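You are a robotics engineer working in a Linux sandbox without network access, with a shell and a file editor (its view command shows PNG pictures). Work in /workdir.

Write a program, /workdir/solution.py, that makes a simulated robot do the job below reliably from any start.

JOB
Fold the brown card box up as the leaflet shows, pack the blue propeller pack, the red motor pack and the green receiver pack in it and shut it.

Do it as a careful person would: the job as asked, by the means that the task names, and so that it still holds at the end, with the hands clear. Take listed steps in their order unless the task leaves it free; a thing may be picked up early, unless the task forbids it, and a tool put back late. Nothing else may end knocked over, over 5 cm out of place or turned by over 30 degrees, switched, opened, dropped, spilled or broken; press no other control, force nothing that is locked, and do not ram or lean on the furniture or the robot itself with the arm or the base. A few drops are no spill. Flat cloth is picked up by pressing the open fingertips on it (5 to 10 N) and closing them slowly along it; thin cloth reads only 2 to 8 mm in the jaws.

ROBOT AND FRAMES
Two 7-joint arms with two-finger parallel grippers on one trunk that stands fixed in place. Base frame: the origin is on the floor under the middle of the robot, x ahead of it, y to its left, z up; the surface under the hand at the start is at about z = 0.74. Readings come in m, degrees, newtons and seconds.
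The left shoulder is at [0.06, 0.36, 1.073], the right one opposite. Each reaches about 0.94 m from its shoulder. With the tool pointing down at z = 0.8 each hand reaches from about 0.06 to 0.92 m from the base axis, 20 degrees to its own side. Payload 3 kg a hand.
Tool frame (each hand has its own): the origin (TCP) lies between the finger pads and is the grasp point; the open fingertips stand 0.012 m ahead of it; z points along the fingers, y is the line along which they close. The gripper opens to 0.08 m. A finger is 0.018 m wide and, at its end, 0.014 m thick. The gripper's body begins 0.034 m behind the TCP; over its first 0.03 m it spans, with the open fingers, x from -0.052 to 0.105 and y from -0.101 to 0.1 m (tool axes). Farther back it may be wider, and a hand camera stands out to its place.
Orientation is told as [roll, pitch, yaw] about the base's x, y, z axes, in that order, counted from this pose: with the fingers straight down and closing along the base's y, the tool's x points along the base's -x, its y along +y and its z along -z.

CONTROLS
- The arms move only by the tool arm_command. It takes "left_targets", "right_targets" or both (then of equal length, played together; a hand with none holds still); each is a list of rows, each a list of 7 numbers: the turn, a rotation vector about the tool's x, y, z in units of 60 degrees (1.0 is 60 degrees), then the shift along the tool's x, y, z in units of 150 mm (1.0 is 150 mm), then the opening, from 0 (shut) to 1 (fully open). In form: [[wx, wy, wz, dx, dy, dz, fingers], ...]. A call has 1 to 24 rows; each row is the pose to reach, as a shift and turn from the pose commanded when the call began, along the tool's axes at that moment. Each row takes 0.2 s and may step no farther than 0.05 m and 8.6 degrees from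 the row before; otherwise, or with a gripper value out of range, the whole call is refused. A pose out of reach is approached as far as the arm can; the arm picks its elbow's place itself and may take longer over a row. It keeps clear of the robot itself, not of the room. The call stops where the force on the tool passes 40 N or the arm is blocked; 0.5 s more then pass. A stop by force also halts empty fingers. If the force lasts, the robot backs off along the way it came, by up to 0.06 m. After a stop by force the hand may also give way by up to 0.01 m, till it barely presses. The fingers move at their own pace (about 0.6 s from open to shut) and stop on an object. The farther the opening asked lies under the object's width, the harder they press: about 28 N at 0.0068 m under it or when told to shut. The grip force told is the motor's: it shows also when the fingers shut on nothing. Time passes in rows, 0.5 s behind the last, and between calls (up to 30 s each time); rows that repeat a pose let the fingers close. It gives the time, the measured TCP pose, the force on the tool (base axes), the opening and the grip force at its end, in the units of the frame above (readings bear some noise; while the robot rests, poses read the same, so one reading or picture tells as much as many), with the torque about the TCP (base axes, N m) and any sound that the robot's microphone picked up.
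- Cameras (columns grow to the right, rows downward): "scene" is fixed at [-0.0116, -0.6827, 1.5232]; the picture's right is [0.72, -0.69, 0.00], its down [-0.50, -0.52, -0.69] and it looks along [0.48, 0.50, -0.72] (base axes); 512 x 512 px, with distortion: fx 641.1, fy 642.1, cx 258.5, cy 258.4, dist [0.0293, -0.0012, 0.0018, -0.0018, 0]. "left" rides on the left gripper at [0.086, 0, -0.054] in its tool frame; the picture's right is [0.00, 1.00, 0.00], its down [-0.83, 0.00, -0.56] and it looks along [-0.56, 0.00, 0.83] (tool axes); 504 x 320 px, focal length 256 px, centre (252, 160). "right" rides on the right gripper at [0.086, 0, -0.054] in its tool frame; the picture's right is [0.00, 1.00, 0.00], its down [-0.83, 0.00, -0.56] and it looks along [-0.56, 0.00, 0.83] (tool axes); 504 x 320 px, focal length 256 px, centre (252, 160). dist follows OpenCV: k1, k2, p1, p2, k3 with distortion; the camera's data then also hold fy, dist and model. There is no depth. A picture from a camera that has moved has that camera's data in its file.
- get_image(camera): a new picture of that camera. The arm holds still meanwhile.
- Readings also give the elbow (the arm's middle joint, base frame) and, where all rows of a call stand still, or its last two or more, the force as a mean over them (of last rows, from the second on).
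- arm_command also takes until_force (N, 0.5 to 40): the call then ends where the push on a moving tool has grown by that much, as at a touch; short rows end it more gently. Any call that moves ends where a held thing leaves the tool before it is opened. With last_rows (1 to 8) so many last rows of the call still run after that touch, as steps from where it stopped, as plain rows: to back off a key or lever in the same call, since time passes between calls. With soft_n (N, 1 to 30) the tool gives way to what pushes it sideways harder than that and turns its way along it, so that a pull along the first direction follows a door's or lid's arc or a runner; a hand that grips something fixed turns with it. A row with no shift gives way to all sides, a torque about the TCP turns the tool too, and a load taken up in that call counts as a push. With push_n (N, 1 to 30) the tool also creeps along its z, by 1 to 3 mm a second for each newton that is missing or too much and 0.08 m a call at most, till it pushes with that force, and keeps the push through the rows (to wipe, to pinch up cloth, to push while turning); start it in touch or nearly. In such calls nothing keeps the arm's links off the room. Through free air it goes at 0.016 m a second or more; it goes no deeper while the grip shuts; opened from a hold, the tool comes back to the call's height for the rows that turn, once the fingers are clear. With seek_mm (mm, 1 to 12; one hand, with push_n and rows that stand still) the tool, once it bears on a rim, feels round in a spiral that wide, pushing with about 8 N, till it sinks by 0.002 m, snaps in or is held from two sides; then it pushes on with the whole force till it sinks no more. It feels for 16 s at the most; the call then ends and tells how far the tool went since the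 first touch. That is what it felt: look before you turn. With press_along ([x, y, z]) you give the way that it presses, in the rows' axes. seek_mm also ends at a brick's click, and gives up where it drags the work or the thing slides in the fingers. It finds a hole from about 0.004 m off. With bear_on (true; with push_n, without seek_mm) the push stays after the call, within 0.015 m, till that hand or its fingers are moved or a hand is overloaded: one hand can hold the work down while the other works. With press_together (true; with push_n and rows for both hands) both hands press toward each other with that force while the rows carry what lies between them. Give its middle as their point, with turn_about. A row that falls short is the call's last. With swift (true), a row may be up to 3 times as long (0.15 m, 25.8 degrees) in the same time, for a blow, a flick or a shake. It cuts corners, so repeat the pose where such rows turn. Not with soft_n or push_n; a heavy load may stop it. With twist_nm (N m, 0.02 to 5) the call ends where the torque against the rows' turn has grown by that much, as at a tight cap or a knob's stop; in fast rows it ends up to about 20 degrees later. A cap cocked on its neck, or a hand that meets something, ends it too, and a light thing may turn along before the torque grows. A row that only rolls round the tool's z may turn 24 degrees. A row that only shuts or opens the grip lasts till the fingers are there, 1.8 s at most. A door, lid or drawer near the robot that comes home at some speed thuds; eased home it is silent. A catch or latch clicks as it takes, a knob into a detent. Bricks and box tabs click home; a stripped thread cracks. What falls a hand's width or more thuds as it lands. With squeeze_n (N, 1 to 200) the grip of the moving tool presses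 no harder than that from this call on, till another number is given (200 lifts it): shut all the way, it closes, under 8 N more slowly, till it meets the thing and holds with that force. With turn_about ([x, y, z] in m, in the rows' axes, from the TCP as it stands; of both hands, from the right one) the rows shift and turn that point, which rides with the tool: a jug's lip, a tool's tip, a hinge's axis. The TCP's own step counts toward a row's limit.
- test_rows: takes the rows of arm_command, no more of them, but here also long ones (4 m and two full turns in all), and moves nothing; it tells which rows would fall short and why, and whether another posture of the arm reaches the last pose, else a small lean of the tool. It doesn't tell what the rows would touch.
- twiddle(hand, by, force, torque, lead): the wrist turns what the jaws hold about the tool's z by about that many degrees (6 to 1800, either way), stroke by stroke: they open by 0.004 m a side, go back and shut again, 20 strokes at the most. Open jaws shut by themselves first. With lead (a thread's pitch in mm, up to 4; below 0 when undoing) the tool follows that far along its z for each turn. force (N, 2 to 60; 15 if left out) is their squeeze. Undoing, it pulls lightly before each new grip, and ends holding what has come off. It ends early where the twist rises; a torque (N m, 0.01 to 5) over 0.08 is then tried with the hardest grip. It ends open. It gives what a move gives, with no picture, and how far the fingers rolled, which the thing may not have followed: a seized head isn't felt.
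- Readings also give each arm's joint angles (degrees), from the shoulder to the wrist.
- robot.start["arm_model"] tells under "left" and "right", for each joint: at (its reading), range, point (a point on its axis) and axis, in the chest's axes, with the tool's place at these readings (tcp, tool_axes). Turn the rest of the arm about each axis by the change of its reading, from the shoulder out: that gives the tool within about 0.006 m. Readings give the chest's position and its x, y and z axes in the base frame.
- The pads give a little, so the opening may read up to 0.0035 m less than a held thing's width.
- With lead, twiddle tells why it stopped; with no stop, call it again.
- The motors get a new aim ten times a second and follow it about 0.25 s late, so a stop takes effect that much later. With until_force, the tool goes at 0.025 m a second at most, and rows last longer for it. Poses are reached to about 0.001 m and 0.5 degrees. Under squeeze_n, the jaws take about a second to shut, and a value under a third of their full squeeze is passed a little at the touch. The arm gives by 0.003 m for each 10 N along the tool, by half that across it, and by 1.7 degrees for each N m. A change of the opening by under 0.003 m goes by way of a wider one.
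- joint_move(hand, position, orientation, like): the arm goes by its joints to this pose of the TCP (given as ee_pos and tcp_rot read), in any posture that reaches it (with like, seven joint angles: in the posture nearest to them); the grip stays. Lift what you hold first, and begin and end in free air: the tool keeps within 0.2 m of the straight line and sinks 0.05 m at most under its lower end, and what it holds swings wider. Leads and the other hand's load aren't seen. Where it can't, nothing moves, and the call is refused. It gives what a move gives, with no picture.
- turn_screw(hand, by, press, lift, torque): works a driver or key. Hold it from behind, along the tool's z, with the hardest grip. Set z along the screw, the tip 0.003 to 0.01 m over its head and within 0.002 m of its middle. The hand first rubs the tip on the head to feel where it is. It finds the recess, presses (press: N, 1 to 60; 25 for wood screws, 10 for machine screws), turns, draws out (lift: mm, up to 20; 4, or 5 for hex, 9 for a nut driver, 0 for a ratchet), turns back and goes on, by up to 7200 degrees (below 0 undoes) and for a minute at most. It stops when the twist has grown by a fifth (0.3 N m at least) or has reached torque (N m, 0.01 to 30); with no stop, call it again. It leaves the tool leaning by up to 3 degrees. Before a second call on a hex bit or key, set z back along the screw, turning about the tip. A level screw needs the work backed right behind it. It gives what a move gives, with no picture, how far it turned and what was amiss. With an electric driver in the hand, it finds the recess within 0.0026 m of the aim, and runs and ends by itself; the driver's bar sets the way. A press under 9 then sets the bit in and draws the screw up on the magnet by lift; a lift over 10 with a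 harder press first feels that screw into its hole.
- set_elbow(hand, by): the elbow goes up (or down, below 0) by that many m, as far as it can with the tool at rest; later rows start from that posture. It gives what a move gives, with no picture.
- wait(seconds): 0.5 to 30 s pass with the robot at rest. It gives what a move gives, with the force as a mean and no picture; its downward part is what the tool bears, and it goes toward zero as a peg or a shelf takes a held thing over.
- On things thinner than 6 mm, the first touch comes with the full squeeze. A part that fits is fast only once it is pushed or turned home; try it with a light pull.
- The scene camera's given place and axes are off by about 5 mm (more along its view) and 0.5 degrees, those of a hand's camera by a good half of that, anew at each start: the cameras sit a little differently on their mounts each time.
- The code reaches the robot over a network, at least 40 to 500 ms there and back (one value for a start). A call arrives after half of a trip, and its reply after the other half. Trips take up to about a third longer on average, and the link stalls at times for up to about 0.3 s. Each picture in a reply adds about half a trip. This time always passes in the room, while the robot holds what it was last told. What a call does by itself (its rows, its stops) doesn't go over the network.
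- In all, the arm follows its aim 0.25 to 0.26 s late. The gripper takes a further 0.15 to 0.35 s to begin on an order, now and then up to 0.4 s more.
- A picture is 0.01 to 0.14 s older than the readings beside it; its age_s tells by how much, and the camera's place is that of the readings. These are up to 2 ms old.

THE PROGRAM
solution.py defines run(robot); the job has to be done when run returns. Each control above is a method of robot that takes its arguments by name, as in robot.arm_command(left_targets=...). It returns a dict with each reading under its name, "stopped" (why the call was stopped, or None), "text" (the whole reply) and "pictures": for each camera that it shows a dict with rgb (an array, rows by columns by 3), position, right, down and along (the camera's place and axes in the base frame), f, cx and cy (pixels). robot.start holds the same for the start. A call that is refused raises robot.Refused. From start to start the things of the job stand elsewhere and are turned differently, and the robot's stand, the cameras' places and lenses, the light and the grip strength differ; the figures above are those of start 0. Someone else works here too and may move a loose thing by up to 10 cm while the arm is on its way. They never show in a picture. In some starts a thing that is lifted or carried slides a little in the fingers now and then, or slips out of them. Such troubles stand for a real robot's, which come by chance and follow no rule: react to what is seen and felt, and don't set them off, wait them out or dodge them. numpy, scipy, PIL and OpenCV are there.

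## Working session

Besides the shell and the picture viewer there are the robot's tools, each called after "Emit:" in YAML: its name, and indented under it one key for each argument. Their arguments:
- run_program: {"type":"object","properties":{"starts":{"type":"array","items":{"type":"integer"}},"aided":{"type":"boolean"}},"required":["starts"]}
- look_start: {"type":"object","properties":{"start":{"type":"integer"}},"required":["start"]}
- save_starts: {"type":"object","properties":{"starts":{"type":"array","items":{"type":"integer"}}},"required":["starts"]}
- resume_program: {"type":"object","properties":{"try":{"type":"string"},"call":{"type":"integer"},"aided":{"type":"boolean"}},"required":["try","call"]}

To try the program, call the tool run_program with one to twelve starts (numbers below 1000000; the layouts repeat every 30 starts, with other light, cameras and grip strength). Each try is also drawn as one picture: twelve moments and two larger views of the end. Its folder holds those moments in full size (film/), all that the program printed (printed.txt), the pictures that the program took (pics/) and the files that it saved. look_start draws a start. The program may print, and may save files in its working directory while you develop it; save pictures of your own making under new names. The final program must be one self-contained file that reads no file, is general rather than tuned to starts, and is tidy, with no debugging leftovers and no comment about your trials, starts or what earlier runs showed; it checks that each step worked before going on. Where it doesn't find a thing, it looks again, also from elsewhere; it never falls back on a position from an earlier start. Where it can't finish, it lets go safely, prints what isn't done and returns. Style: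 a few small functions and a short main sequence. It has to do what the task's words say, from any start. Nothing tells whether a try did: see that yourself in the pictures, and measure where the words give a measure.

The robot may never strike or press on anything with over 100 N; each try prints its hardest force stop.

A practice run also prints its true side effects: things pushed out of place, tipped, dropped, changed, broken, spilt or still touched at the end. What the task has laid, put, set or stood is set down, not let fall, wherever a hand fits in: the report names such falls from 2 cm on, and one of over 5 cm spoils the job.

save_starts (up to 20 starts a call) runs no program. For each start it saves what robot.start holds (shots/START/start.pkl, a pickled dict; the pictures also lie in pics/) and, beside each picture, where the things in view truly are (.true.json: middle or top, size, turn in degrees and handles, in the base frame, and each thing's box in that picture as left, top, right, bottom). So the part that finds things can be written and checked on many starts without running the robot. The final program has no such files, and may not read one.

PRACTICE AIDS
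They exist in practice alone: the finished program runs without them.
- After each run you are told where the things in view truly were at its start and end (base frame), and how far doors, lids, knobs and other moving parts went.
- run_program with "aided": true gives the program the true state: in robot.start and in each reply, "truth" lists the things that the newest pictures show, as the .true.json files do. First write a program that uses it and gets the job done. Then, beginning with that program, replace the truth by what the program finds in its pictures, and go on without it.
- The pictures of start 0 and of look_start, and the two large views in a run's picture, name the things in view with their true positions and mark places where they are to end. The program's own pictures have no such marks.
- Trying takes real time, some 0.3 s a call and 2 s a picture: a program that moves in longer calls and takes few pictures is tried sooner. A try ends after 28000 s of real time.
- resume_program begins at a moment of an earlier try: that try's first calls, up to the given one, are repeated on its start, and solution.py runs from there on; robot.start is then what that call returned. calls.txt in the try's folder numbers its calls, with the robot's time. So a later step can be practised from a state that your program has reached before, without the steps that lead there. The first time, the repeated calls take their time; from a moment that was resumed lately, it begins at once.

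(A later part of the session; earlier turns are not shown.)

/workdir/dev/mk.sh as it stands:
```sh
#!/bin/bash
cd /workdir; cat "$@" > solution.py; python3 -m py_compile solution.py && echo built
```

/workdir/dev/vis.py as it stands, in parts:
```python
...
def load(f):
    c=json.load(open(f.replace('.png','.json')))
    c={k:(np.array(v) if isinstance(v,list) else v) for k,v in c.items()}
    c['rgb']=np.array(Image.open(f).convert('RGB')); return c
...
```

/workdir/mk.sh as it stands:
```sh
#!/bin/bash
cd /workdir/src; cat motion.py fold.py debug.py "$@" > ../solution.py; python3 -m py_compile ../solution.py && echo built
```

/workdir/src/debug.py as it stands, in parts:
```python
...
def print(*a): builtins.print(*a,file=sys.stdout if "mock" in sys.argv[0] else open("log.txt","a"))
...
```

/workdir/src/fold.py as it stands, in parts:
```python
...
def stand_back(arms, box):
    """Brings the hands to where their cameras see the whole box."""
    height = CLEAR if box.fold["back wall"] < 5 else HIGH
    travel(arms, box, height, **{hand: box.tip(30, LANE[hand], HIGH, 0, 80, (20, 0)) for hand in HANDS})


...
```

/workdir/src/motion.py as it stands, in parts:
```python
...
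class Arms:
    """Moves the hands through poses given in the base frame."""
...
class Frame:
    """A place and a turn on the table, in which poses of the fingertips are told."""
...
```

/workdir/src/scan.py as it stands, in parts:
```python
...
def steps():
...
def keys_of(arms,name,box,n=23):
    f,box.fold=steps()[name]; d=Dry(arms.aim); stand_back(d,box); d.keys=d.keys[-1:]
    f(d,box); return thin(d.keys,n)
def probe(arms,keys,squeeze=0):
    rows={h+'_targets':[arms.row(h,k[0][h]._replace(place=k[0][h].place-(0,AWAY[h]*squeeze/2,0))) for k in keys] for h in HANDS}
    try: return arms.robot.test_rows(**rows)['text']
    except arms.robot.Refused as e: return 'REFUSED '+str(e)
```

```bash
cd /workdir; cat src/debug.py src/scan.py src/t6.py; for i in 1 2 3 4 5; do echo "--- t$i"; cat src/t$i.py; done; cat dev/o.sh dev/out.sh; cat dev/vis.py dev/lay.py
```

```text
# ================= practice layer
import sys,builtins
def print(*a): builtins.print(*a,file=sys.stdout if "mock" in sys.argv[0] else open("log.txt","a"))
np.set_printoptions(precision=1,suppress=True,linewidth=220)
class Spy:
    def __init__(s,robot):
        s.r=robot; s.Refused=robot.Refused; s.start=robot.start; s.truth={}; s.n=0; s.box=None; s.last=robot.start; s.quiet=False; s.take(robot.start)
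    def take(s,rep):
        if 'left_ee_pos' in rep: s.last=rep
        t=rep.get('truth')
        if t:
            if isinstance(t,dict): t=t.get('things',t)
            s.fresh={x['name'].replace('brown card box ','') for x in t}
            for x in t: s.truth[x['name'].replace('brown card box ','')]=x
        return rep
    def __getattr__(s,name):
        f=getattr(s.r,name)
        def call(**kw):
            rep=s.take(f(**kw)); s.n+=1
            if not s.quiet: s.show(name,kw,rep)
            return rep
        return call
    def ang(s): return ' '.join(''.join(w[0] for w in k.split())+'=%.0f'%v['now'] for k,v in s.truth.items() if 'now' in v and abs(v['now'])>0.9 and k in s.fresh and 'switch' not in k) if s.truth else ''
    def show(s,name,kw,rep):
        fr=sys._getframe(2)
        while fr.f_code.co_name in('move','go','look','both','each','play'): fr=fr.f_back
        B=s.box or Frame(0,0,0); r=s.last; o=f"[{s.n}] {fr.f_code.co_name}:{fr.f_lineno}"
        open('joints.txt','a').write(repr((s.n,r['left_joint angles'],r['right_joint angles'],'meet the other' in rep['text'],'leant' in rep['text']))+'\n')
        if name=='get_image': print(o,'look',kw['camera'],s.ang()); return
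        for h in HANDS:
            R=turn('xyz',r[h+'_tcp_rot'])@DOWN; p=1000*vec(*r[h+'_ee_pos'])+12*R[:,2]; f=B.axes.T@vec(*r.get(h+'_mean force',r[h+'_ft_force']))
            if h+'_targets' in kw or kw.get('hand')==h: o+=f" {h[0].upper()}{B.local(p)} g{1000*r[h+'_gripper_width']:.1f}/{r[h+'_gripper_force']:.0f} F{np.round(f).astype(int)}"
            elif np.linalg.norm(f)>2.5: o+=f" {h[0]}F{np.round(f).astype(int)}"
        if 'brown card box' in s.truth:
            t=s.truth['brown card box']; o+=f" b{np.round(B.local(1000*vec(*t['centre']))-(0,0,1.5)).astype(int)}{(t['yaw']-B.yaw)%360-180:.0f}"+(f" t{t['tilt']}" if t['tilt'] else '')
        extra=[l for l in rep['text'].split('\n') if not l.startswith(('left_','right_','chest','clock','left joints','right joints'))]
        print(o,s.ang(),[e[:160] for e in extra if e] or '')
    def frame(s):
        t=s.truth['brown card box']; a=t['yaw']+180
        M={'brown card box':(0,0),'left side':(71.5,0),'right side':(-71.5,0),'front wall':(0,86.6),'back wall':(0,-86.6)}
        if abs(s.truth.get('back wall',{'now':9})['now'])<3: M['lid']=(0,-137.5)
        if abs(s.truth.get('front wall',{'now':9})['now'])<3: M['wall top']=(0,137.5)
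        k=[n for n in M if n in s.fresh]
        A=np.array([complex(*M[n]) for n in k]); B=1000*np.array([complex(*s.truth[n].get('pivot',s.truth[n]['centre'])[:2]) for n in k])
        if len(k)>=4: a=np.degrees(np.angle(np.sum((B-B.mean())*np.conj(A-A.mean()))))
        c=B.mean()-A.mean()*np.exp(1j*np.radians(a))
        s.box=Frame(c.real,c.imag,(a+180)%360-180); s.box.fold={k:v['now'] for k,v in s.truth.items() if 'now' in v}; print('frame',s.box.origin,round(s.box.yaw,1)); return s.box
def true_box(arms,*cams):
    for c in cams: arms.look(c)
    return arms.robot.frame()
def true_packs(spy):
    out=[]
    for n,(l,w) in (('blue propeller pack',(84,34)),('red motor pack',(44,40)),('green receiver pack',(58,34))):
        if n in spy.truth:
            p=spy.truth[n]; f=Frame(*1000*vec(*p['centre'][:2]),p['yaw']); out+=[f.point(i*l/2,j*w/2) for i in(-1,0,1) for j in(-1,0,1)]
    return np.array(out)
def true_goal(spy,box,gapx=188):
    foot=1000*spy.truth['box leaflet']['centre'][0]-96.5
    C=true_packs(spy); C=C[np.abs(C[:,0]-(foot-gapx))<110]
    return Frame(foot-gapx,min(box.origin[1],C[:,1].min()-232),0)
def survey(arms,box):
    arms.both(left=[arms.above('left'),box.tip(60,130,170,0,80,(10,0))],right=[arms.above('right'),box.tip(60,-200,170,0,80,(10,0))])
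def place(arms):
    spy=arms.robot; box=spy.frame(); goal=true_goal(spy,box); print('goal',goal.origin)
    for k in range(4):
        survey(arms,box); box=true_box(arms,'right','left')
        if max(abs(goal.local(box.point(0,y))[0]) for y in(158,-325))<7 and goal.local(box.origin)[1]<8: break
        push_blank(arms,box,goal); box=goal
    return box

class Any:
    def __matmul__(s,o): return np.array([26.,26,26])
    def __getitem__(s,o): return 28.
class Dry(Arms):
    clicks=property(lambda s:2,lambda s,v:None)
    def __init__(s,aim): s.aim=dict(aim); s.keys=[]
    def force(s,h): return Any()
    def move(s,rest=0,**kw):
        P={h:p for h,p in kw.items() if h in HANDS}; fr=sys._getframe(1)
        while fr.f_code.co_name in('go','both'): fr=fr.f_back
        for i in range(max(map(len,P.values()))):
            s.aim.update({h:p[min(i,len(p)-1)] for h,p in P.items()}); s.keys.append((dict(s.aim),f'{fr.f_code.co_name}:{fr.f_lineno}'))
def thin(keys,n):
    keys=list(keys)
    V=lambda k: np.concatenate([np.r_[k[0][h].place,150*k[0][h].axes.ravel()] for h in HANDS])
    X=[V(k) for k in keys]
    while len(keys)>n:
        e=[np.linalg.norm(X[i]-X[i-1])+np.linalg.norm(X[i+1]-X[i])-np.linalg.norm(X[i+1]-X[i-1]) for i in range(1,len(X)-1)]
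        i=1+int(np.argmin(e)); del keys[i],X[i]
    return keys
def steps():
    G=lambda b,dx,dy,a: Frame(b.origin[0]+dx,b.origin[1]+dy,a)
    F=lambda **k: {'back wall':0,'lid':0,'flap':0,**{a.replace('_',' '):b for a,b in k.items()}}
    def packs(a,b):
        travel(a,b,HIGH,left=b.tip(0,200,HIGH),right=b.tip(60,-330,HIGH,0,80,(20,0)))
        for p in PACKS: set_in(a,b,p)
    return {'side+':(lambda a,b:start_side(a,b,1),F()),'side-':(lambda a,b:start_side(a,b,-1),F()),
      'fside+':(lambda a,b:fold_side(a,b,1),F()),'fside-':(lambda a,b:fold_side(a,b,-1),F()),
      'ear++':(lambda a,b:fold_ear(a,b,1,1),F()),'ear-+':(lambda a,b:fold_ear(a,b,-1,1),F()),
      'ear+-':(lambda a,b:fold_ear(a,b,1,-1),F()),'ear--':(lambda a,b:fold_ear(a,b,-1,-1),F()),
      'raise':(raise_front,F()),'lock':(lock_front,F()),
      'wing+':(lambda a,b:start_wing(a,b,1),F()),'wing-':(lambda a,b:start_wing(a,b,-1),F()),
      'fwing+':(lambda a,b:fold_wing(a,b,1),F()),'fwing-':(lambda a,b:fold_wing(a,b,-1),F()),
      'lift':(lift_lid,F()),'back':(raise_back,F(back_wall=12)),'packs':(packs,F(back_wall=33)),
      'shut':(lambda a,b:(swing_lid(a,b),tuck_flap(a,b)),F(back_wall=33,flap=49))}
def keys_of(arms,name,box,n=23):
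    f,box.fold=steps()[name]; d=Dry(arms.aim); stand_back(d,box); d.keys=d.keys[-1:]
    f(d,box); return thin(d.keys,n)
def probe(arms,keys,squeeze=0):
    rows={h+'_targets':[arms.row(h,k[0][h]._replace(place=k[0][h].place-(0,AWAY[h]*squeeze/2,0))) for k in keys] for h in HANDS}
    try: return arms.robot.test_rows(**rows)['text']
    except arms.robot.Refused as e: return 'REFUSED '+str(e)
def run(robot):
    arms=Arms(robot); box=Frame(400,-60,0); box.fold={'back wall':0}; stand_back(arms,box)
    import time
    for name,x,y in(('lock',365,-80),('ear--',350,-208),('side+',430,-143),('fwing-',350,-200),('shut',350,-200)):
        t=time.time(); k=keys_of(arms,name,Frame(x,y,0)); print(name,x,y,[q[1] for q in k]); print(probe(arms,k)); print(time.time()-t)
--- t1
def run(robot):
    arms=Arms(Spy(robot))
    box=place(arms)
    fold_sides(arms,box)
    arms.look('right'); arms.look('scene')
    arms.go('left',arms.above('left')); box=true_box(arms,'left')
    fold_ears(arms,box)
    arms.look('left'); arms.look('scene')
def dry(arms):
    box=arms.box; goal=true_goal(arms,box)
    survey(arms,box); push_blank(arms,box,goal); box=goal; survey(arms,box)
    fold_sides(arms,box); fold_ears(arms,box)
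--- t2
def run(robot):
    arms=Arms(Spy(robot))
    box = true_box(arms, "left", "right")
    fold_wings(arms,box); box = true_box(arms, "right","left")
    raise_back(arms,box)
    arms.look('left'); arms.look('right'); arms.look('scene')
def dry(arms):
    box=true_goal(arms,arms.box); survey(arms,box); arms.log.clear()
    global true_box; true_box=lambda *a: box
    fold_sides(arms,box)
    arms.both(left=[box.tip(0,83,90)],right=[box.tip(0,-81,90,90,26,(0,-12))])
    box=slide(arms,box,Frame(box.origin[0],box.origin[1]+100,0)); arms.box=box
    fold_wings(arms,box); raise_back(arms,box)
--- t3
def dry(arms):
    box=arms.box; box=true_goal(arms,box,168)
    def home():
        arms.tag=' home'; arms.both(left=[arms.above('left'),box.tip(0,150,100)],right=[arms.above('right'),box.tip(60,-150,100)])
    home()
    for name,L,R in (('A',dict(x=-140,y=0),dict(x=140,y=0)),
                     ('A-in',dict(x=-115,y=0,z=35),dict(x=115,y=0,z=35)),
                     ('A+60',dict(x=-140,y=60),dict(x=140,y=60)),
                     ('A0',dict(x=140,y=60),dict(x=-140,y=60)),
                     ('B',dict(x=-45,y=20,gap=80),dict(x=120,y=-20)),
                     ('B+',dict(x=-60,y=60,gap=80),dict(x=120,y=0)),
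                     ('C',dict(x=120,y=70),dict(x=-45,y=20,gap=80)),
                     ('C2',dict(x=120,y=75),dict(x=-45,y=-10,gap=80,lean=(0,0))),
                     ):
        L.setdefault('z',1); R.setdefault('z',1)
        arms.tag=' '+name
        arms.both(left=[box.tip(**L,pace=500)],right=[box.tip(**R,pace=500)])
        for k in list(arms.log):
            if k.endswith(' '+name): del arms.log[k]
        arms.both(left=[box.tip(**L)],right=[box.tip(**R)])
        home()
--- t4
def run(robot):
    arms=Arms(Spy(robot))
    box = true_box(arms, "right","left")
    arms.both(left=let_go(arms,'left'),right=[box.tip(40,-350,190,45,64,(0,-25))])
    for pack in PACKS:
        t=arms.robot.truth[pack.name]; spot=Frame(*1000*vec(*t['centre'][:2]),t['yaw'])
        pick(arms,pack,spot); arms.look('left'); set_in(arms,box,pack); box=true_box(arms,'left')
        t=arms.robot.truth[pack.name]; print(box.local(1000*vec(*t['centre'])),t['yaw']-box.yaw)
    arms.go('left',box.tip(0,60,110,-45,80,(0,15)),box.tip(0,90,110,-90,80,(0,30)))
    box=swing_lid(arms,box); arms.look('left'); arms.look('right')
    tuck_flap(arms,box)
    arms.look('left'); arms.look('right'); arms.look('scene')
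def dry(arms):
    box=true_goal(arms,arms.box); survey(arms,box); box=Frame(box.origin[0],box.origin[1]+100,0); arms.box=box; box.fold={'back wall':33,'lid':0,'lid flap':49}
    arms.both(left=[box.tip(0,80,90,-90,50,(0,17))],right=[box.tip(0,-330,190,0,26,(0,-10))]); arms.log.clear()
    arms.both(left=let_go(arms,'left'),right=[box.tip(40,-350,190,45,64,(0,-25))])
    for pack in PACKS:
        t=arms.robot.truth[pack.name]; spot=Frame(*1000*vec(*t['centre'][:2]),t['yaw'])
        pick(arms,pack,spot); set_in(arms,box,pack)
    arms.go('left',box.tip(0,60,110,-45,80,(0,15)),box.tip(0,90,110,-90,80,(0,30)))
    swing_lid(arms,box); tuck_flap(arms,box)
--- t5
def whole(arms,box):
    fold_sides(arms,box)
    arms.go('left',arms.above('left')); box=true_box(arms,'left')
    fold_ears(arms,box); box = true_box(arms, "left", "right")
    raise_front(arms,box); box=true_box(arms,'left')
    lock_front(arms,box); box = true_box(arms, "left", "right")
    box=slide(arms,box,Frame(box.origin[0],box.origin[1]+100,0)); arms.box=box
    box = true_box(arms, "left", "right")
    fold_wings(arms,box); box = true_box(arms, "right","left")
    lift_lid(arms,box); box = true_box(arms, "right","left")
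    raise_back(arms,box); box = true_box(arms, "right","left")
    arms.both(left=let_go(arms,'left'),right=[box.tip(40,-350,190,45,64,(0,-25))])
    for pack in PACKS:
        t=arms.robot.truth[pack.name]; spot=Frame(*1000*vec(*t['centre'][:2]),t['yaw'])
        pick(arms,pack,spot); set_in(arms,box,pack); box=true_box(arms,'left')
    arms.go('left',box.tip(0,60,110,-45,80,(0,15)),box.tip(0,90,110,-90,80,(0,30)))
    box=swing_lid(arms,box)
    tuck_flap(arms,box)
    arms.look('left'); arms.look('right')
def run(robot):
    arms=Arms(Spy(robot))
    whole(arms,place(arms))
def dry(arms):
    box=arms.box; goal=true_goal(arms,box)
    survey(arms,box); push_blank(arms,box,goal); box=goal; survey(arms,box); arms.box=box
    Frame.fold={'back wall':25,'lid':0,'lid flap':25}
    class C:
        def __get__(s,o,t): return 2
        def __set__(s,o,v): pass
    type(arms).clicks=C()
    whole(arms,box)
bash /workdir/dev/out.sh ${1:-220} | sed -E 's/ (rfe|lfe|rs|ls|rbe|lbe|fw)=(88|89|9[0-4])//g; s/ wt=(79|8[01])//; s/ iw=(98|99|100)//'
d=$(ls -d /workdir/runs/* | tail -1); cat $d/log.txt 2>/dev/null | sed 's/  */ /g; s/\[ /[/g; s/ \]/]/g' | cut -c1-${1:-220}; tail -n 4 $d/printed.txt
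import numpy as np, cv2, json
from PIL import Image
def load(f):
    c=json.load(open(f.replace('.png','.json')))
    c={k:(np.array(v) if isinstance(v,list) else v) for k,v in c.items()}
    c['rgb']=np.array(Image.open(f).convert('RGB')); return c
def project(c,P):
    d=np.asarray(P)-c['position']; z=d@c['along']; x=d@c['right']/z; y=d@c['down']/z
    if 'dist' in c:
        k1,k2,p1,p2,k3=c['dist']; r=x*x+y*y; q=1+k1*r+k2*r*r+k3*r**3
        x,y=x*q+2*p1*x*y+p2*(r+2*x*x),y*q+p1*(r+2*y*y)+2*p2*x*y
    return np.stack([c['cx']+c['f']*x,c['cy']+c.get('fy',c['f'])*y],-1),z
def top(c,o,yaw,xr,yr,res,z):
    # picture: up=+x, left=+y
    xs=np.arange(xr[1],xr[0],-res); ys=np.arange(yr[1],yr[0],-res)
    X,Y=np.meshgrid(xs,ys,indexing='ij'); a=np.radians(yaw)
    P=np.stack([o[0]+X*np.cos(a)-Y*np.sin(a),o[1]+X*np.sin(a)+Y*np.cos(a),0*X+z],-1)
    uv,zz=project(c,P); uv[zz<0.01]=-10
    return cv2.remap(c['rgb'],uv[...,0].astype('f4'),uv[...,1].astype('f4'),cv2.INTER_CUBIC)
import sys,json,glob,pickle
sys.path[:0]=['/workdir/dev']
from kin import *
exec(open('/workdir/src/motion.py').read())
def layout(s):
    T={}
    for f in glob.glob(f'/workdir/shots/{s}/pics/*.true.json'):
        t=json.load(open(f)); t=t.get('things',t) if isinstance(t,dict) else t
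        for x in t: T[x['name'].replace('brown card box ','')]=x
    return T
def goal(T,gapx=188):
    foot=1000*T['box leaflet']['centre'][0]-96.5; out=[]
    for n,(l,w) in (('blue propeller pack',(84,34)),('red motor pack',(44,40)),('green receiver pack',(58,34))):
        if n in T:
            p=T[n]; f=Frame(*1000*vec(*p['centre'][:2]),p['yaw']); out+=[f.point(i*l/2,j*w/2) for i in(-1,0,1) for j in(-1,0,1)]
    C=np.array(out); C=C[np.abs(C[:,0]-(foot-gapx))<110]
    return Frame(foot-gapx,min(1000*T['brown card box']['centre'][1],C[:,1].min()-232),0),foot,1000*T['box leaflet']['centre'][1],C[:,1].min()
L=[layout(s) for s in range(30)]
def check(poses,foot,ly):
    S={};o={}
    for h,p in poses.items():
        q,e=ik(h,p.place/1000,p.axes); S[h]=spheres(h,q,p.gap/80); lo,hi=np.array(M[h]['range']).T; mg=np.minimum(q-lo,hi-q); mg[3]=min(mg[3],(q[3]-25)/2)
        o['j'+h[0]]=round(mg.min() if e<0.002 else -1000*e)
        C=np.array([x[1] for x in S[h]]); r=np.array([x[2] for x in S[h]])
        d=np.maximum((foot/1000-C[:,0])*0.866+(C[:,2]-0.74)*0.5,np.maximum(np.abs(C[:,1]-ly/1000)-0.21,C[:,2]-1.005))-r
        o['leaf']=min(o.get('leaf',999),round(1000*d.min()))
    if len(S)>1: c=clear(S['left'],S['right']); o['arms']=c[0]; o['who']=c[1]+'-'+c[2]
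    return o
def worst(make,N=range(30),gapx=188):
    R=[]
    for n in N:
        b,foot,ly,_=goal(L[n],gapx); R.append((n,check(make(b),foot,ly)))
    s=''
    for k in R[0][1]:
        if k=='who': continue
        n,o=min(R,key=lambda r:r[1][k]); s+=f" {k} {o[k]}@{n}"+(':'+o['who'] if k=='arms' else '')
    return s
if __name__=='__main__':
    for n,T in enumerate(L):
        b,foot,ly,py=goal(T); t=T['brown card box']
        print(n,'start',np.round(1000*vec(*t['centre'][:2])),round(t['yaw']%360-180),'foot-x',round(foot-1000*t['centre'][0]),'goal',b.origin[:2].round(),'leaf y',round(ly-b.origin[1]),'pack y',round(py-b.origin[1]))
```

```bash
cd /workdir; cat dev/mock.py; cat dev/kin.py; cat shots/5/pics/000_scene.true.json | head -150
```

```text
"""kinematic dry run: python3 dev/mock.py tN.py [layouts]"""
import sys,json,glob,pickle,os
sys.path[:0]=['/workdir/dev']
from kin import *
from multiprocessing import Pool
src=''.join(open('/workdir/src/'+f).read() for f in('motion.py','fold.py','debug.py',sys.argv[1])); exec(compile(src,'sol','exec'))
def true_box(a,*c): return a.box
def layout(s):
    T={}
    for f in glob.glob(f'/workdir/shots/{s}/pics/*.true.json'):
        t=json.load(open(f)); t=t.get('things',t) if isinstance(t,dict) else t
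        for x in t: T[x['name'].replace('brown card box ','')]=x
    return T
class Any:
    def __matmul__(s,o): return np.array([26.,26,26])
    def __getitem__(s,o): return 26.
class Mock(Arms):
    def __init__(s,n):
        st=pickle.load(open(f'/workdir/shots/{n}/start.pkl','rb')); s.reading=st; s.truth=layout(n); s.robot=s
        s.aim={h:Arms.pose(s,h) for h in HANDS}; s.q={h:np.array(st[h+'_joint angles']) for h in HANDS}; s.log={}; s.rows=0; s.calls=0
        s.S={h:spheres(h,s.q[h]) for h in HANDS}; s.fake=vec(0,0,0)
        t=s.truth['brown card box']; s.box=Frame(*1000*vec(*t['centre'][:2]),t['yaw']%360-180)
        s.leaf=vec(*s.truth['box leaflet']['centre']); s.foot=1000*s.leaf[0]-96.5
    def pose(s,h): return s.aim[h]
    def force(s,h): return Any()
    def look(s,c): pass
    def move(s,rest=0,**kw):
        fr=sys._getframe(1); names=[]
        while fr and fr.f_code.co_filename=='sol' or fr.f_code.co_name=='go':
            if fr.f_code.co_name not in('go','dry','both','each'): names.append(fr.f_code.co_name)
            fr=fr.f_back
        tag='/'.join(names[::-1][:2])+getattr(s,'tag','')
        P={h:s.between(h,p) for h,p in kw.items() if h in HANDS}; n=max(map(len,P.values())); s.rows+=n+rest; s.calls+=(n+rest+23)//24
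        last={h:s.aim[h] for h in P}
        for i in range(n):
            cur={h:p[min(i,len(p)-1)] for h,p in P.items()}
            if i<n-1 and all(np.linalg.norm(cur[h].place-last[h].place)<25 and np.abs(cur[h].axes-last[h].axes).max()<0.15 for h in P): continue
            last=cur; m=s.log.setdefault(tag,{})
            def note(k,v,w=''):
                if v<m.get(k,(1e9,))[0]: m[k]=(round(v),w)
            for h,p in cur.items():
                s.q[h],e=ik(h,p.place/1000,p.axes,s.q[h],it=12); s.S[h]=spheres(h,s.q[h],p.gap/80)
                lo,hi=np.array(M[h]['range']).T; mg=np.minimum(s.q[h]-lo,hi-s.q[h]); mg[3]=min(mg[3],(s.q[h][3]-25)/2)
                note('joint',mg.min() if e<0.002 else -1000*e,f'{h[0]}{mg.argmin()+1}')
                C=np.array([x[1] for x in s.S[h]]); r=np.array([x[2] for x in s.S[h]])
                d=np.maximum((s.foot/1000-C[:,0])*0.866+(C[:,2]-0.74)*0.5,np.maximum(np.abs(C[:,1]-s.leaf[1])-0.21,C[:,2]-1.005))-r
                note('leaf',1000*d.min(),h[0]+s.S[h][d.argmin()][0])
                d=np.maximum(s.leaf[0]-0.04-C[:,0],np.abs(C[:,2]-1.24)-0.05)-r; note('shelf',1000*d.min(),h[0]+s.S[h][d.argmin()][0])
                pz=min((p.place+p.axes@v)[2]-740 for v in((105,20,-38),(105,-20,-38),(30,101,-34),(-30,101,-34),(30,-101,-34),(-30,-101,-34))); note('table',pz,h[0])
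            c=clear(s.S['left'],s.S['right']); note('arms',c[0],c[1]+'-'+c[2])
        s.aim.update({h:p[-1] for h,p in P.items()})
def one(n):
    a=Mock(n); dry(a); return n,a.log,a.rows,a.calls
if __name__=='__main__':
    N=[int(x) for x in sys.argv[2:]] or range(30)
    with Pool(2) as p: out=p.map(one,N)
    print('rows',out[0][2],'calls',out[0][3])
    for tag in dict.fromkeys(t for o in out for t in o[1]):
        line=tag.ljust(34)
        for k,lim in(('arms',30),('joint',4),('leaf',10),('shelf',20),('table',4)):
            v=sorted((o[1][tag][k][0],o[0],o[1][tag][k][1]) for o in out if tag in o[1]); bad=[x[1] for x in v if x[0]<lim]
            line+=f" {k} {v[0][0]}@{v[0][1]}:{v[0][2]}"+(f" BAD{bad}" if bad else '')
        print(line)
import numpy as np, pickle
from scipy.spatial.transform import Rotation as Rot
M=pickle.load(open('/workdir/shots/0/start.pkl','rb'))['arm_model']
CH=np.array([0,0,1.073])
def fk(h,q):
    m=M[h]; R=np.eye(3); t=np.zeros(3); P=[];A=[]
    for i in range(7):
        p=R@np.array(m['point'][i])+t; a=R@np.array(m['axis'][i]); a/=np.linalg.norm(a); P.append(p+CH);A.append(a)
        Q=Rot.from_rotvec(a*np.radians(q[i]-m['at'][i])).as_matrix(); R=Q@R; t=Q@(t-p)+p
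    return R@np.array(m['tcp'])+t+CH, R@np.array(m['tool_axes']).T, np.array(P), np.array(A)
def ik(h,p,R,q0=None,it=60):
    m=M[h]; q=np.array(m['at'] if q0 is None else q0,float); lo,hi=np.array(m['range']).T
    for _ in range(it):
        x,Q,P,A=fk(h,q)
        e=np.r_[p-x,0.3*Rot.from_matrix(R@Q.T).as_rotvec()]
        J=np.vstack([np.cross(A,x-P).T,0.3*A.T]); Ji=J.T@np.linalg.inv(J@J.T+1e-4*np.eye(6))
        n=np.zeros(7); n[2]=-np.radians(q[2]-10)*0.2; n[4]=-np.radians(q[4])*0.1
        d=Ji@e+(np.eye(7)-Ji@J)@n; d*=min(1,0.3/max(abs(d).max(),1e-9))
        q=np.clip(q+np.degrees(d),lo,hi)
        if np.linalg.norm(e)<2e-4 and abs(d).max()<2e-3: break
    return q,np.linalg.norm(e)
def spheres(h,q,g=1.):
    x,R,P,A=fk(h,q); S=[]
    def add(n,pts,r): S.extend((n,p,r) for p in pts)
    L=lambda a,b,n: np.linspace(a,b,n)
    T=lambda *v: x+R@np.array(v)/1000
    for z in(-46,-70,-90):
        for xx in(-18,18): add('hand',L(T(xx,-90,z),T(xx,90,z),9),0.013)
    add('cam',[T(86,0,-56)],0.02); add('cam',L(T(30,0,-90),T(80,0,-62),4),0.008)
    add('plug',[T(-38,0,-95),T(-38,0,-70)],0.017)
    for s in(-1,1):
        add('finger',L(T(0,s*(7+40*g),4),T(0,s*(16+40*g),-30),4),0.009)
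    add('l7',L(T(0,0,-115),T(0,0,-255),6),0.046); add('l7',[T(0,-60,-128),T(0,60,-128)],0.028)
    W=P[5]; a=A[5]*(-1 if h=='left' else 1)
    add('l6',L(W,T(0,0,-207),3),0.05); add('l6',L(W,W+a*0.08,3),0.05)
    E=P[3]; u=(W-E)/np.linalg.norm(W-E); u=A[4]*np.sign(A[4]@u)
    add('l5',L(W+a*0.095,W+a*0.07-u*0.16,5),0.04); add('l5',L(W-u*0.17,W-u*0.36,5),0.06)
    add('elbow',L(E-A[3]*0.06,E+A[3]*0.06,3),0.06)
    return S
def clear(Sa,Sb):
    a=np.array([s[1] for s in Sa]);b=np.array([s[1] for s in Sb])
    d=np.linalg.norm(a[:,None]-b[None],axis=2)-np.array([s[2] for s in Sa])[:,None]-np.array([s[2] for s in Sb])[None]
    i,j=np.unravel_index(d.argmin(),d.shape); return round(d.min()*1000),Sa[i][0],Sb[j][0]
{"time_s": 0.0, "things": [{"name": "brown card box", "centre": [0.473, -0.14, 0.741], "size": [0.143, 0.173, 0.003], "yaw": 179.0, "tilt": 0, "foot_top_z": [0.74, 0.743], "box": [227, 255, 328, 320]}, {"name": "blue propeller pack", "centre": [0.391, 0.129, 0.749], "size": [0.084, 0.034, 0.018], "yaw": -26.0, "tilt": 0, "foot_top_z": [0.74, 0.758], "box": [236, 362, 287, 412]}, {"name": "brown card box inside", "top": [0.473, -0.141, 0.743], "size": [0.116, 0.136], "yaw": 179.0}, {"name": "red motor pack", "centre": [0.551, 0.09, 0.75], "size": [0.044, 0.04, 0.02], "yaw": -56.0, "tilt": 0, "foot_top_z": [0.74, 0.76], "box": [172, 327, 198, 356]}, {"name": "green receiver pack", "centre": [0.579, 0.172, 0.748], "size": [0.058, 0.034, 0.017], "yaw": -29.0, "tilt": 0, "foot_top_z": [0.74, 0.757], "box": [124, 350, 160, 387]}, {"name": "box leaflet", "centre": [0.699, -0.17, 0.873], "size": [0.42, 0.193, 0.265], "yaw": -90.0, "tilt": 0, "foot_top_z": [0.74, 1.005], "box": [90, 104, 269, 320]}, {"name": "brown card box left side", "centre": [0.57, -0.14, 0.741], "moves":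 "turns", "axis": [-0.01, -1.0, 0.0], "pivot": [0.545, -0.14, 0.741], "now": -0.0, "shut_open": [90.0, 0.0], "box": [204, 251, 264, 299]}, {"name": "brown card box left back ear", "centre": [0.569, -0.252, 0.741], "handles": [[0.559, -0.274, 0.741]], "moves": "turns", "axis": [-1.0, 0.01, 0.0], "pivot": [0.57, -0.224, 0.741], "now": 0.0, "shut_open": [90.0, 0.0], "box": [245, 240, 274, 256]}, {"name": "brown card box back wall", "centre": [0.472, -0.252, 0.741], "moves": "turns", "axis": [-1.0, 0.01, 0.0], "pivot": [0.472, -0.226, 0.741], "now": -0.0, "shut_open": [90.0, 0.0], "box": [266, 245, 336, 271]}, {"name": "brown card box left front ear", "centre": [0.571, -0.028, 0.741], "handles": [[0.561, -0.005, 0.741]], "moves": "turns", "axis": [1.0, -0.01, 0.0], "pivot": [0.572, -0.057, 0.741], "now": -0.0, "shut_open": [90.0, 0.0], "box": [194, 292, 226, 317]}, {"name": "brown card box left lid wing", "centre": [0.558, -0.363, 0.741], "handles": [[0.573, -0.375, 0.741]], "moves": "turns", "axis": [-0.01, -1.0, 0.0], "pivot": [0.538, -0.359, 0.741], "now": 0.0, "shut_open": [90.0, 0.0], "box": [269, 215, 301, 244]}, {"name": "brown card box front wall", "centre": [0.474, -0.027, 0.741], "moves": "turns", "axis": [1.0, -0.01, 0.0], "pivot": [0.474, -0.053, 0.741], "now": -0.0, "shut_open": [90.0, 0.0], "box": [213, 299, 297, 337]}, {"name": "brown card box lid", "centre": [0.471, -0.359, 0.741], "moves": "turns", "axis": [-1.0, 0.01, 0.0], "pivot": [0.472, -0.277, 0.741], "now": 0.0, "shut_open": [90.0, 0.0], "box": [277, 214, 356, 258]}, {"name": "brown card box right side", "centre": [0.376, -0.139, 0.741], "moves": "turns", "axis": [0.01, 1.0, 0.0], "pivot": [0.402, -0.139, 0.741], "now": -0.0, "shut_open": [90.0, 0.0], "box": [297, 271, 352, 327]}, {"name": "brown card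 box right back ear", "centre": [0.375, -0.25, 0.741], "handles": [[0.379, -0.272, 0.741]], "moves": "turns", "axis": [-1.0, 0.01, 0.0], "pivot": [0.375, -0.222, 0.741], "now": 0.0, "shut_open": [90.0, 0.0], "box": [330, 258, 356, 277]}, {"name": "brown card box wall top", "centre": [0.474, 0.002, 0.741], "moves": "turns", "axis": [1.0, -0.01, 0.0], "pivot": [0.474, -0.002, 0.741], "now": -0.0, "shut_open": [90.0, 0.0], "box": [214, 315, 284, 338]}]}
```

```bash
cd /workdir; python3 - <<'E'
import pickle
for s in range(1,9):
    st=pickle.load(open(f'shots/{s}/start.pkl','rb')); print(s,st['left_ee_pos'],st['chest position'],st['left_joint angles'])
E
python3 dev/lay.py
```

```text
1 [0.6569, 0.1612, 1.0665] [-0.0, 0.0001, 1.0731] [13.4, 14.3, 5.5, 100.4, -1.5, 65.3, 19.4]
2 [0.5258, 0.4521, 1.079] [-0.0001, 0.0001, 1.0729] [-13.3, -12.8, 2.0, 131.6, 0.5, 61.1, -11.6]
3 [0.6339, 0.1956, 0.982] [0.0, -0.0001, 1.0729] [11.1, 13.9, 5.1, 114.2, -1.6, 52.0, 17.1]
4 [0.65, 0.183, 1.0539] [-0.0, -0.0, 1.073] [11.3, 12.6, 5.9, 104.8, -1.4, 62.7, 17.7]
5 [0.5503, 0.2925, 1.0701] [0.0002, 0.0002, 1.0732] [4.2, -8.8, 3.5, 128.8, 0.6, 60.0, 7.4]
6 [0.5004, 0.3653, 1.0591] [0.0, 0.0001, 1.0729] [-2.6, -17.6, 1.9, 139.5, 0.7, 58.1, -1.2]
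7 [0.4981, 0.2164, 0.9798] [0.0001, 0.0001, 1.073] [12.6, -7.4, 5.5, 141.8, 1.0, 45.5, 17.4]
8 [0.5514, 0.264, 1.0811] [-0.0, -0.0002, 1.0729] [6.3, -8.4, 4.6, 126.7, 0.8, 61.7, 10.5]
0 start [ 480. -162.] 2 foot-x 122 goal [ 414. -162.] leaf y -8 pack y 281
1 start [ 411. -218.] -9 foot-x 192 goal [ 414. -264.] leaf y 44 pack y 232
2 start [430.   3.] -24 foot-x 172 goal [414. -35.] leaf y -35 pack y 232
3 start [ 489. -171.] -24 foot-x 164 goal [ 464. -193.] leaf y 30 pack y 232
4 start [ 468. -169.] 12 foot-x 184 goal [ 464. -171.] leaf y -49 pack y 232
5 start [ 473. -140.] -1 foot-x 130 goal [ 414. -140.] leaf y -30 pack y 235
6 start [482. -15.] -18 foot-x 170 goal [464. -78.] leaf y -42 pack y 232
7 start [ 358. -147.] 11 foot-x 188 goal [ 358. -200.] leaf y -32 pack y 232
8 start [ 467. -104.] 5 foot-x 136 goal [ 414. -104.] leaf y -16 pack y 239
9 start [ 502. -188.] 3 foot-x 150 goal [ 464. -198.] leaf y -72 pack y 232
10 start [ 391. -208.] 6 foot-x 148 goal [ 350. -208.] leaf y 7 pack y 279
11 start [471. -12.] -7 foot-x 182 goal [464. -22.] leaf y -48 pack y 232
12 start [ 364. -151.] 13 foot-x 188 goal [ 364. -165.] leaf y -55 pack y 232
13 start [ 396. -158.] -7 foot-x 156 goal [ 364. -167.] leaf y -53 pack y 232
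14 start [ 474. -212.] -4 foot-x 178 goal [ 464. -212.] leaf y -8 pack y 268
15 start [ 385. -247.] -7 foot-x 168 goal [ 364. -279.] leaf y 9 pack y 232
16 start [ 412. -127.] 0 foot-x 142 goal [ 366. -127.] leaf y 29 pack y 244
17 start [ 516. -153.] 4 foot-x 136 goal [ 464. -153.] leaf y -17 pack y 233
18 start [ 354. -115.] 7 foot-x 198 goal [ 364. -117.] leaf y -53 pack y 232
19 start [ 511. -103.] 14 foot-x 192 goal [ 514. -142.] leaf y 22 pack y 232
20 start [521. -66.] -3 foot-x 132 goal [464. -66.] leaf y -54 pack y 241
21 start [545. -87.] 7 foot-x 158 goal [ 514. -110.] leaf y -60 pack y 232
22 start [ 466. -149.] 14 foot-x 188 goal [ 466. -154.] leaf y -94 pack y 232
23 start [401. -66.] 6 foot-x 152 goal [364. -79.] leaf y -41 pack y 232
24 start [ 500. -171.] -19 foot-x 152 goal [ 464. -207.] leaf y -13 pack y 232
25 start [ 498. -179.] -13 foot-x 154 goal [ 464. -198.] leaf y -22 pack y 232
26 start [ 440. -206.] -15 foot-x 162 goal [ 414. -206.] leaf y -14 pack y 289
27 start [ 471. -251.] 2 foot-x 132 goal [ 414. -263.] leaf y -7 pack y 232
28 start [ 460. -112.] -6 foot-x 194 goal [ 466. -164.] leaf y 8 pack y 232
29 start [ 458. -207.] 6 foot-x 146 goal [ 416. -225.] leaf y -12 pack y 232
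```

```bash
cd /workdir; cat > src/t6.py <<'E'
def run(robot):
    x={0.6569:350,0.5258:364,0.6339:390,0.65:414,0.5503:464,0.5004:514}
    x=x[min(x,key=lambda k:abs(k-robot.start['left_ee_pos'][0]))]
    arms=Arms(robot); box=Frame(420,-60,0); box.fold={'back wall':0}; stand_back(arms,box)
    for name in steps():
        for y in range(-280,81,40):
            k=keys_of(arms,name,Frame(x,y,0)); t=probe(arms,k,12)
            print(repr((name,x,y,t,[q[1] for q in k])))
E
./mk.sh scan.py t6.py
```

```text
built
```

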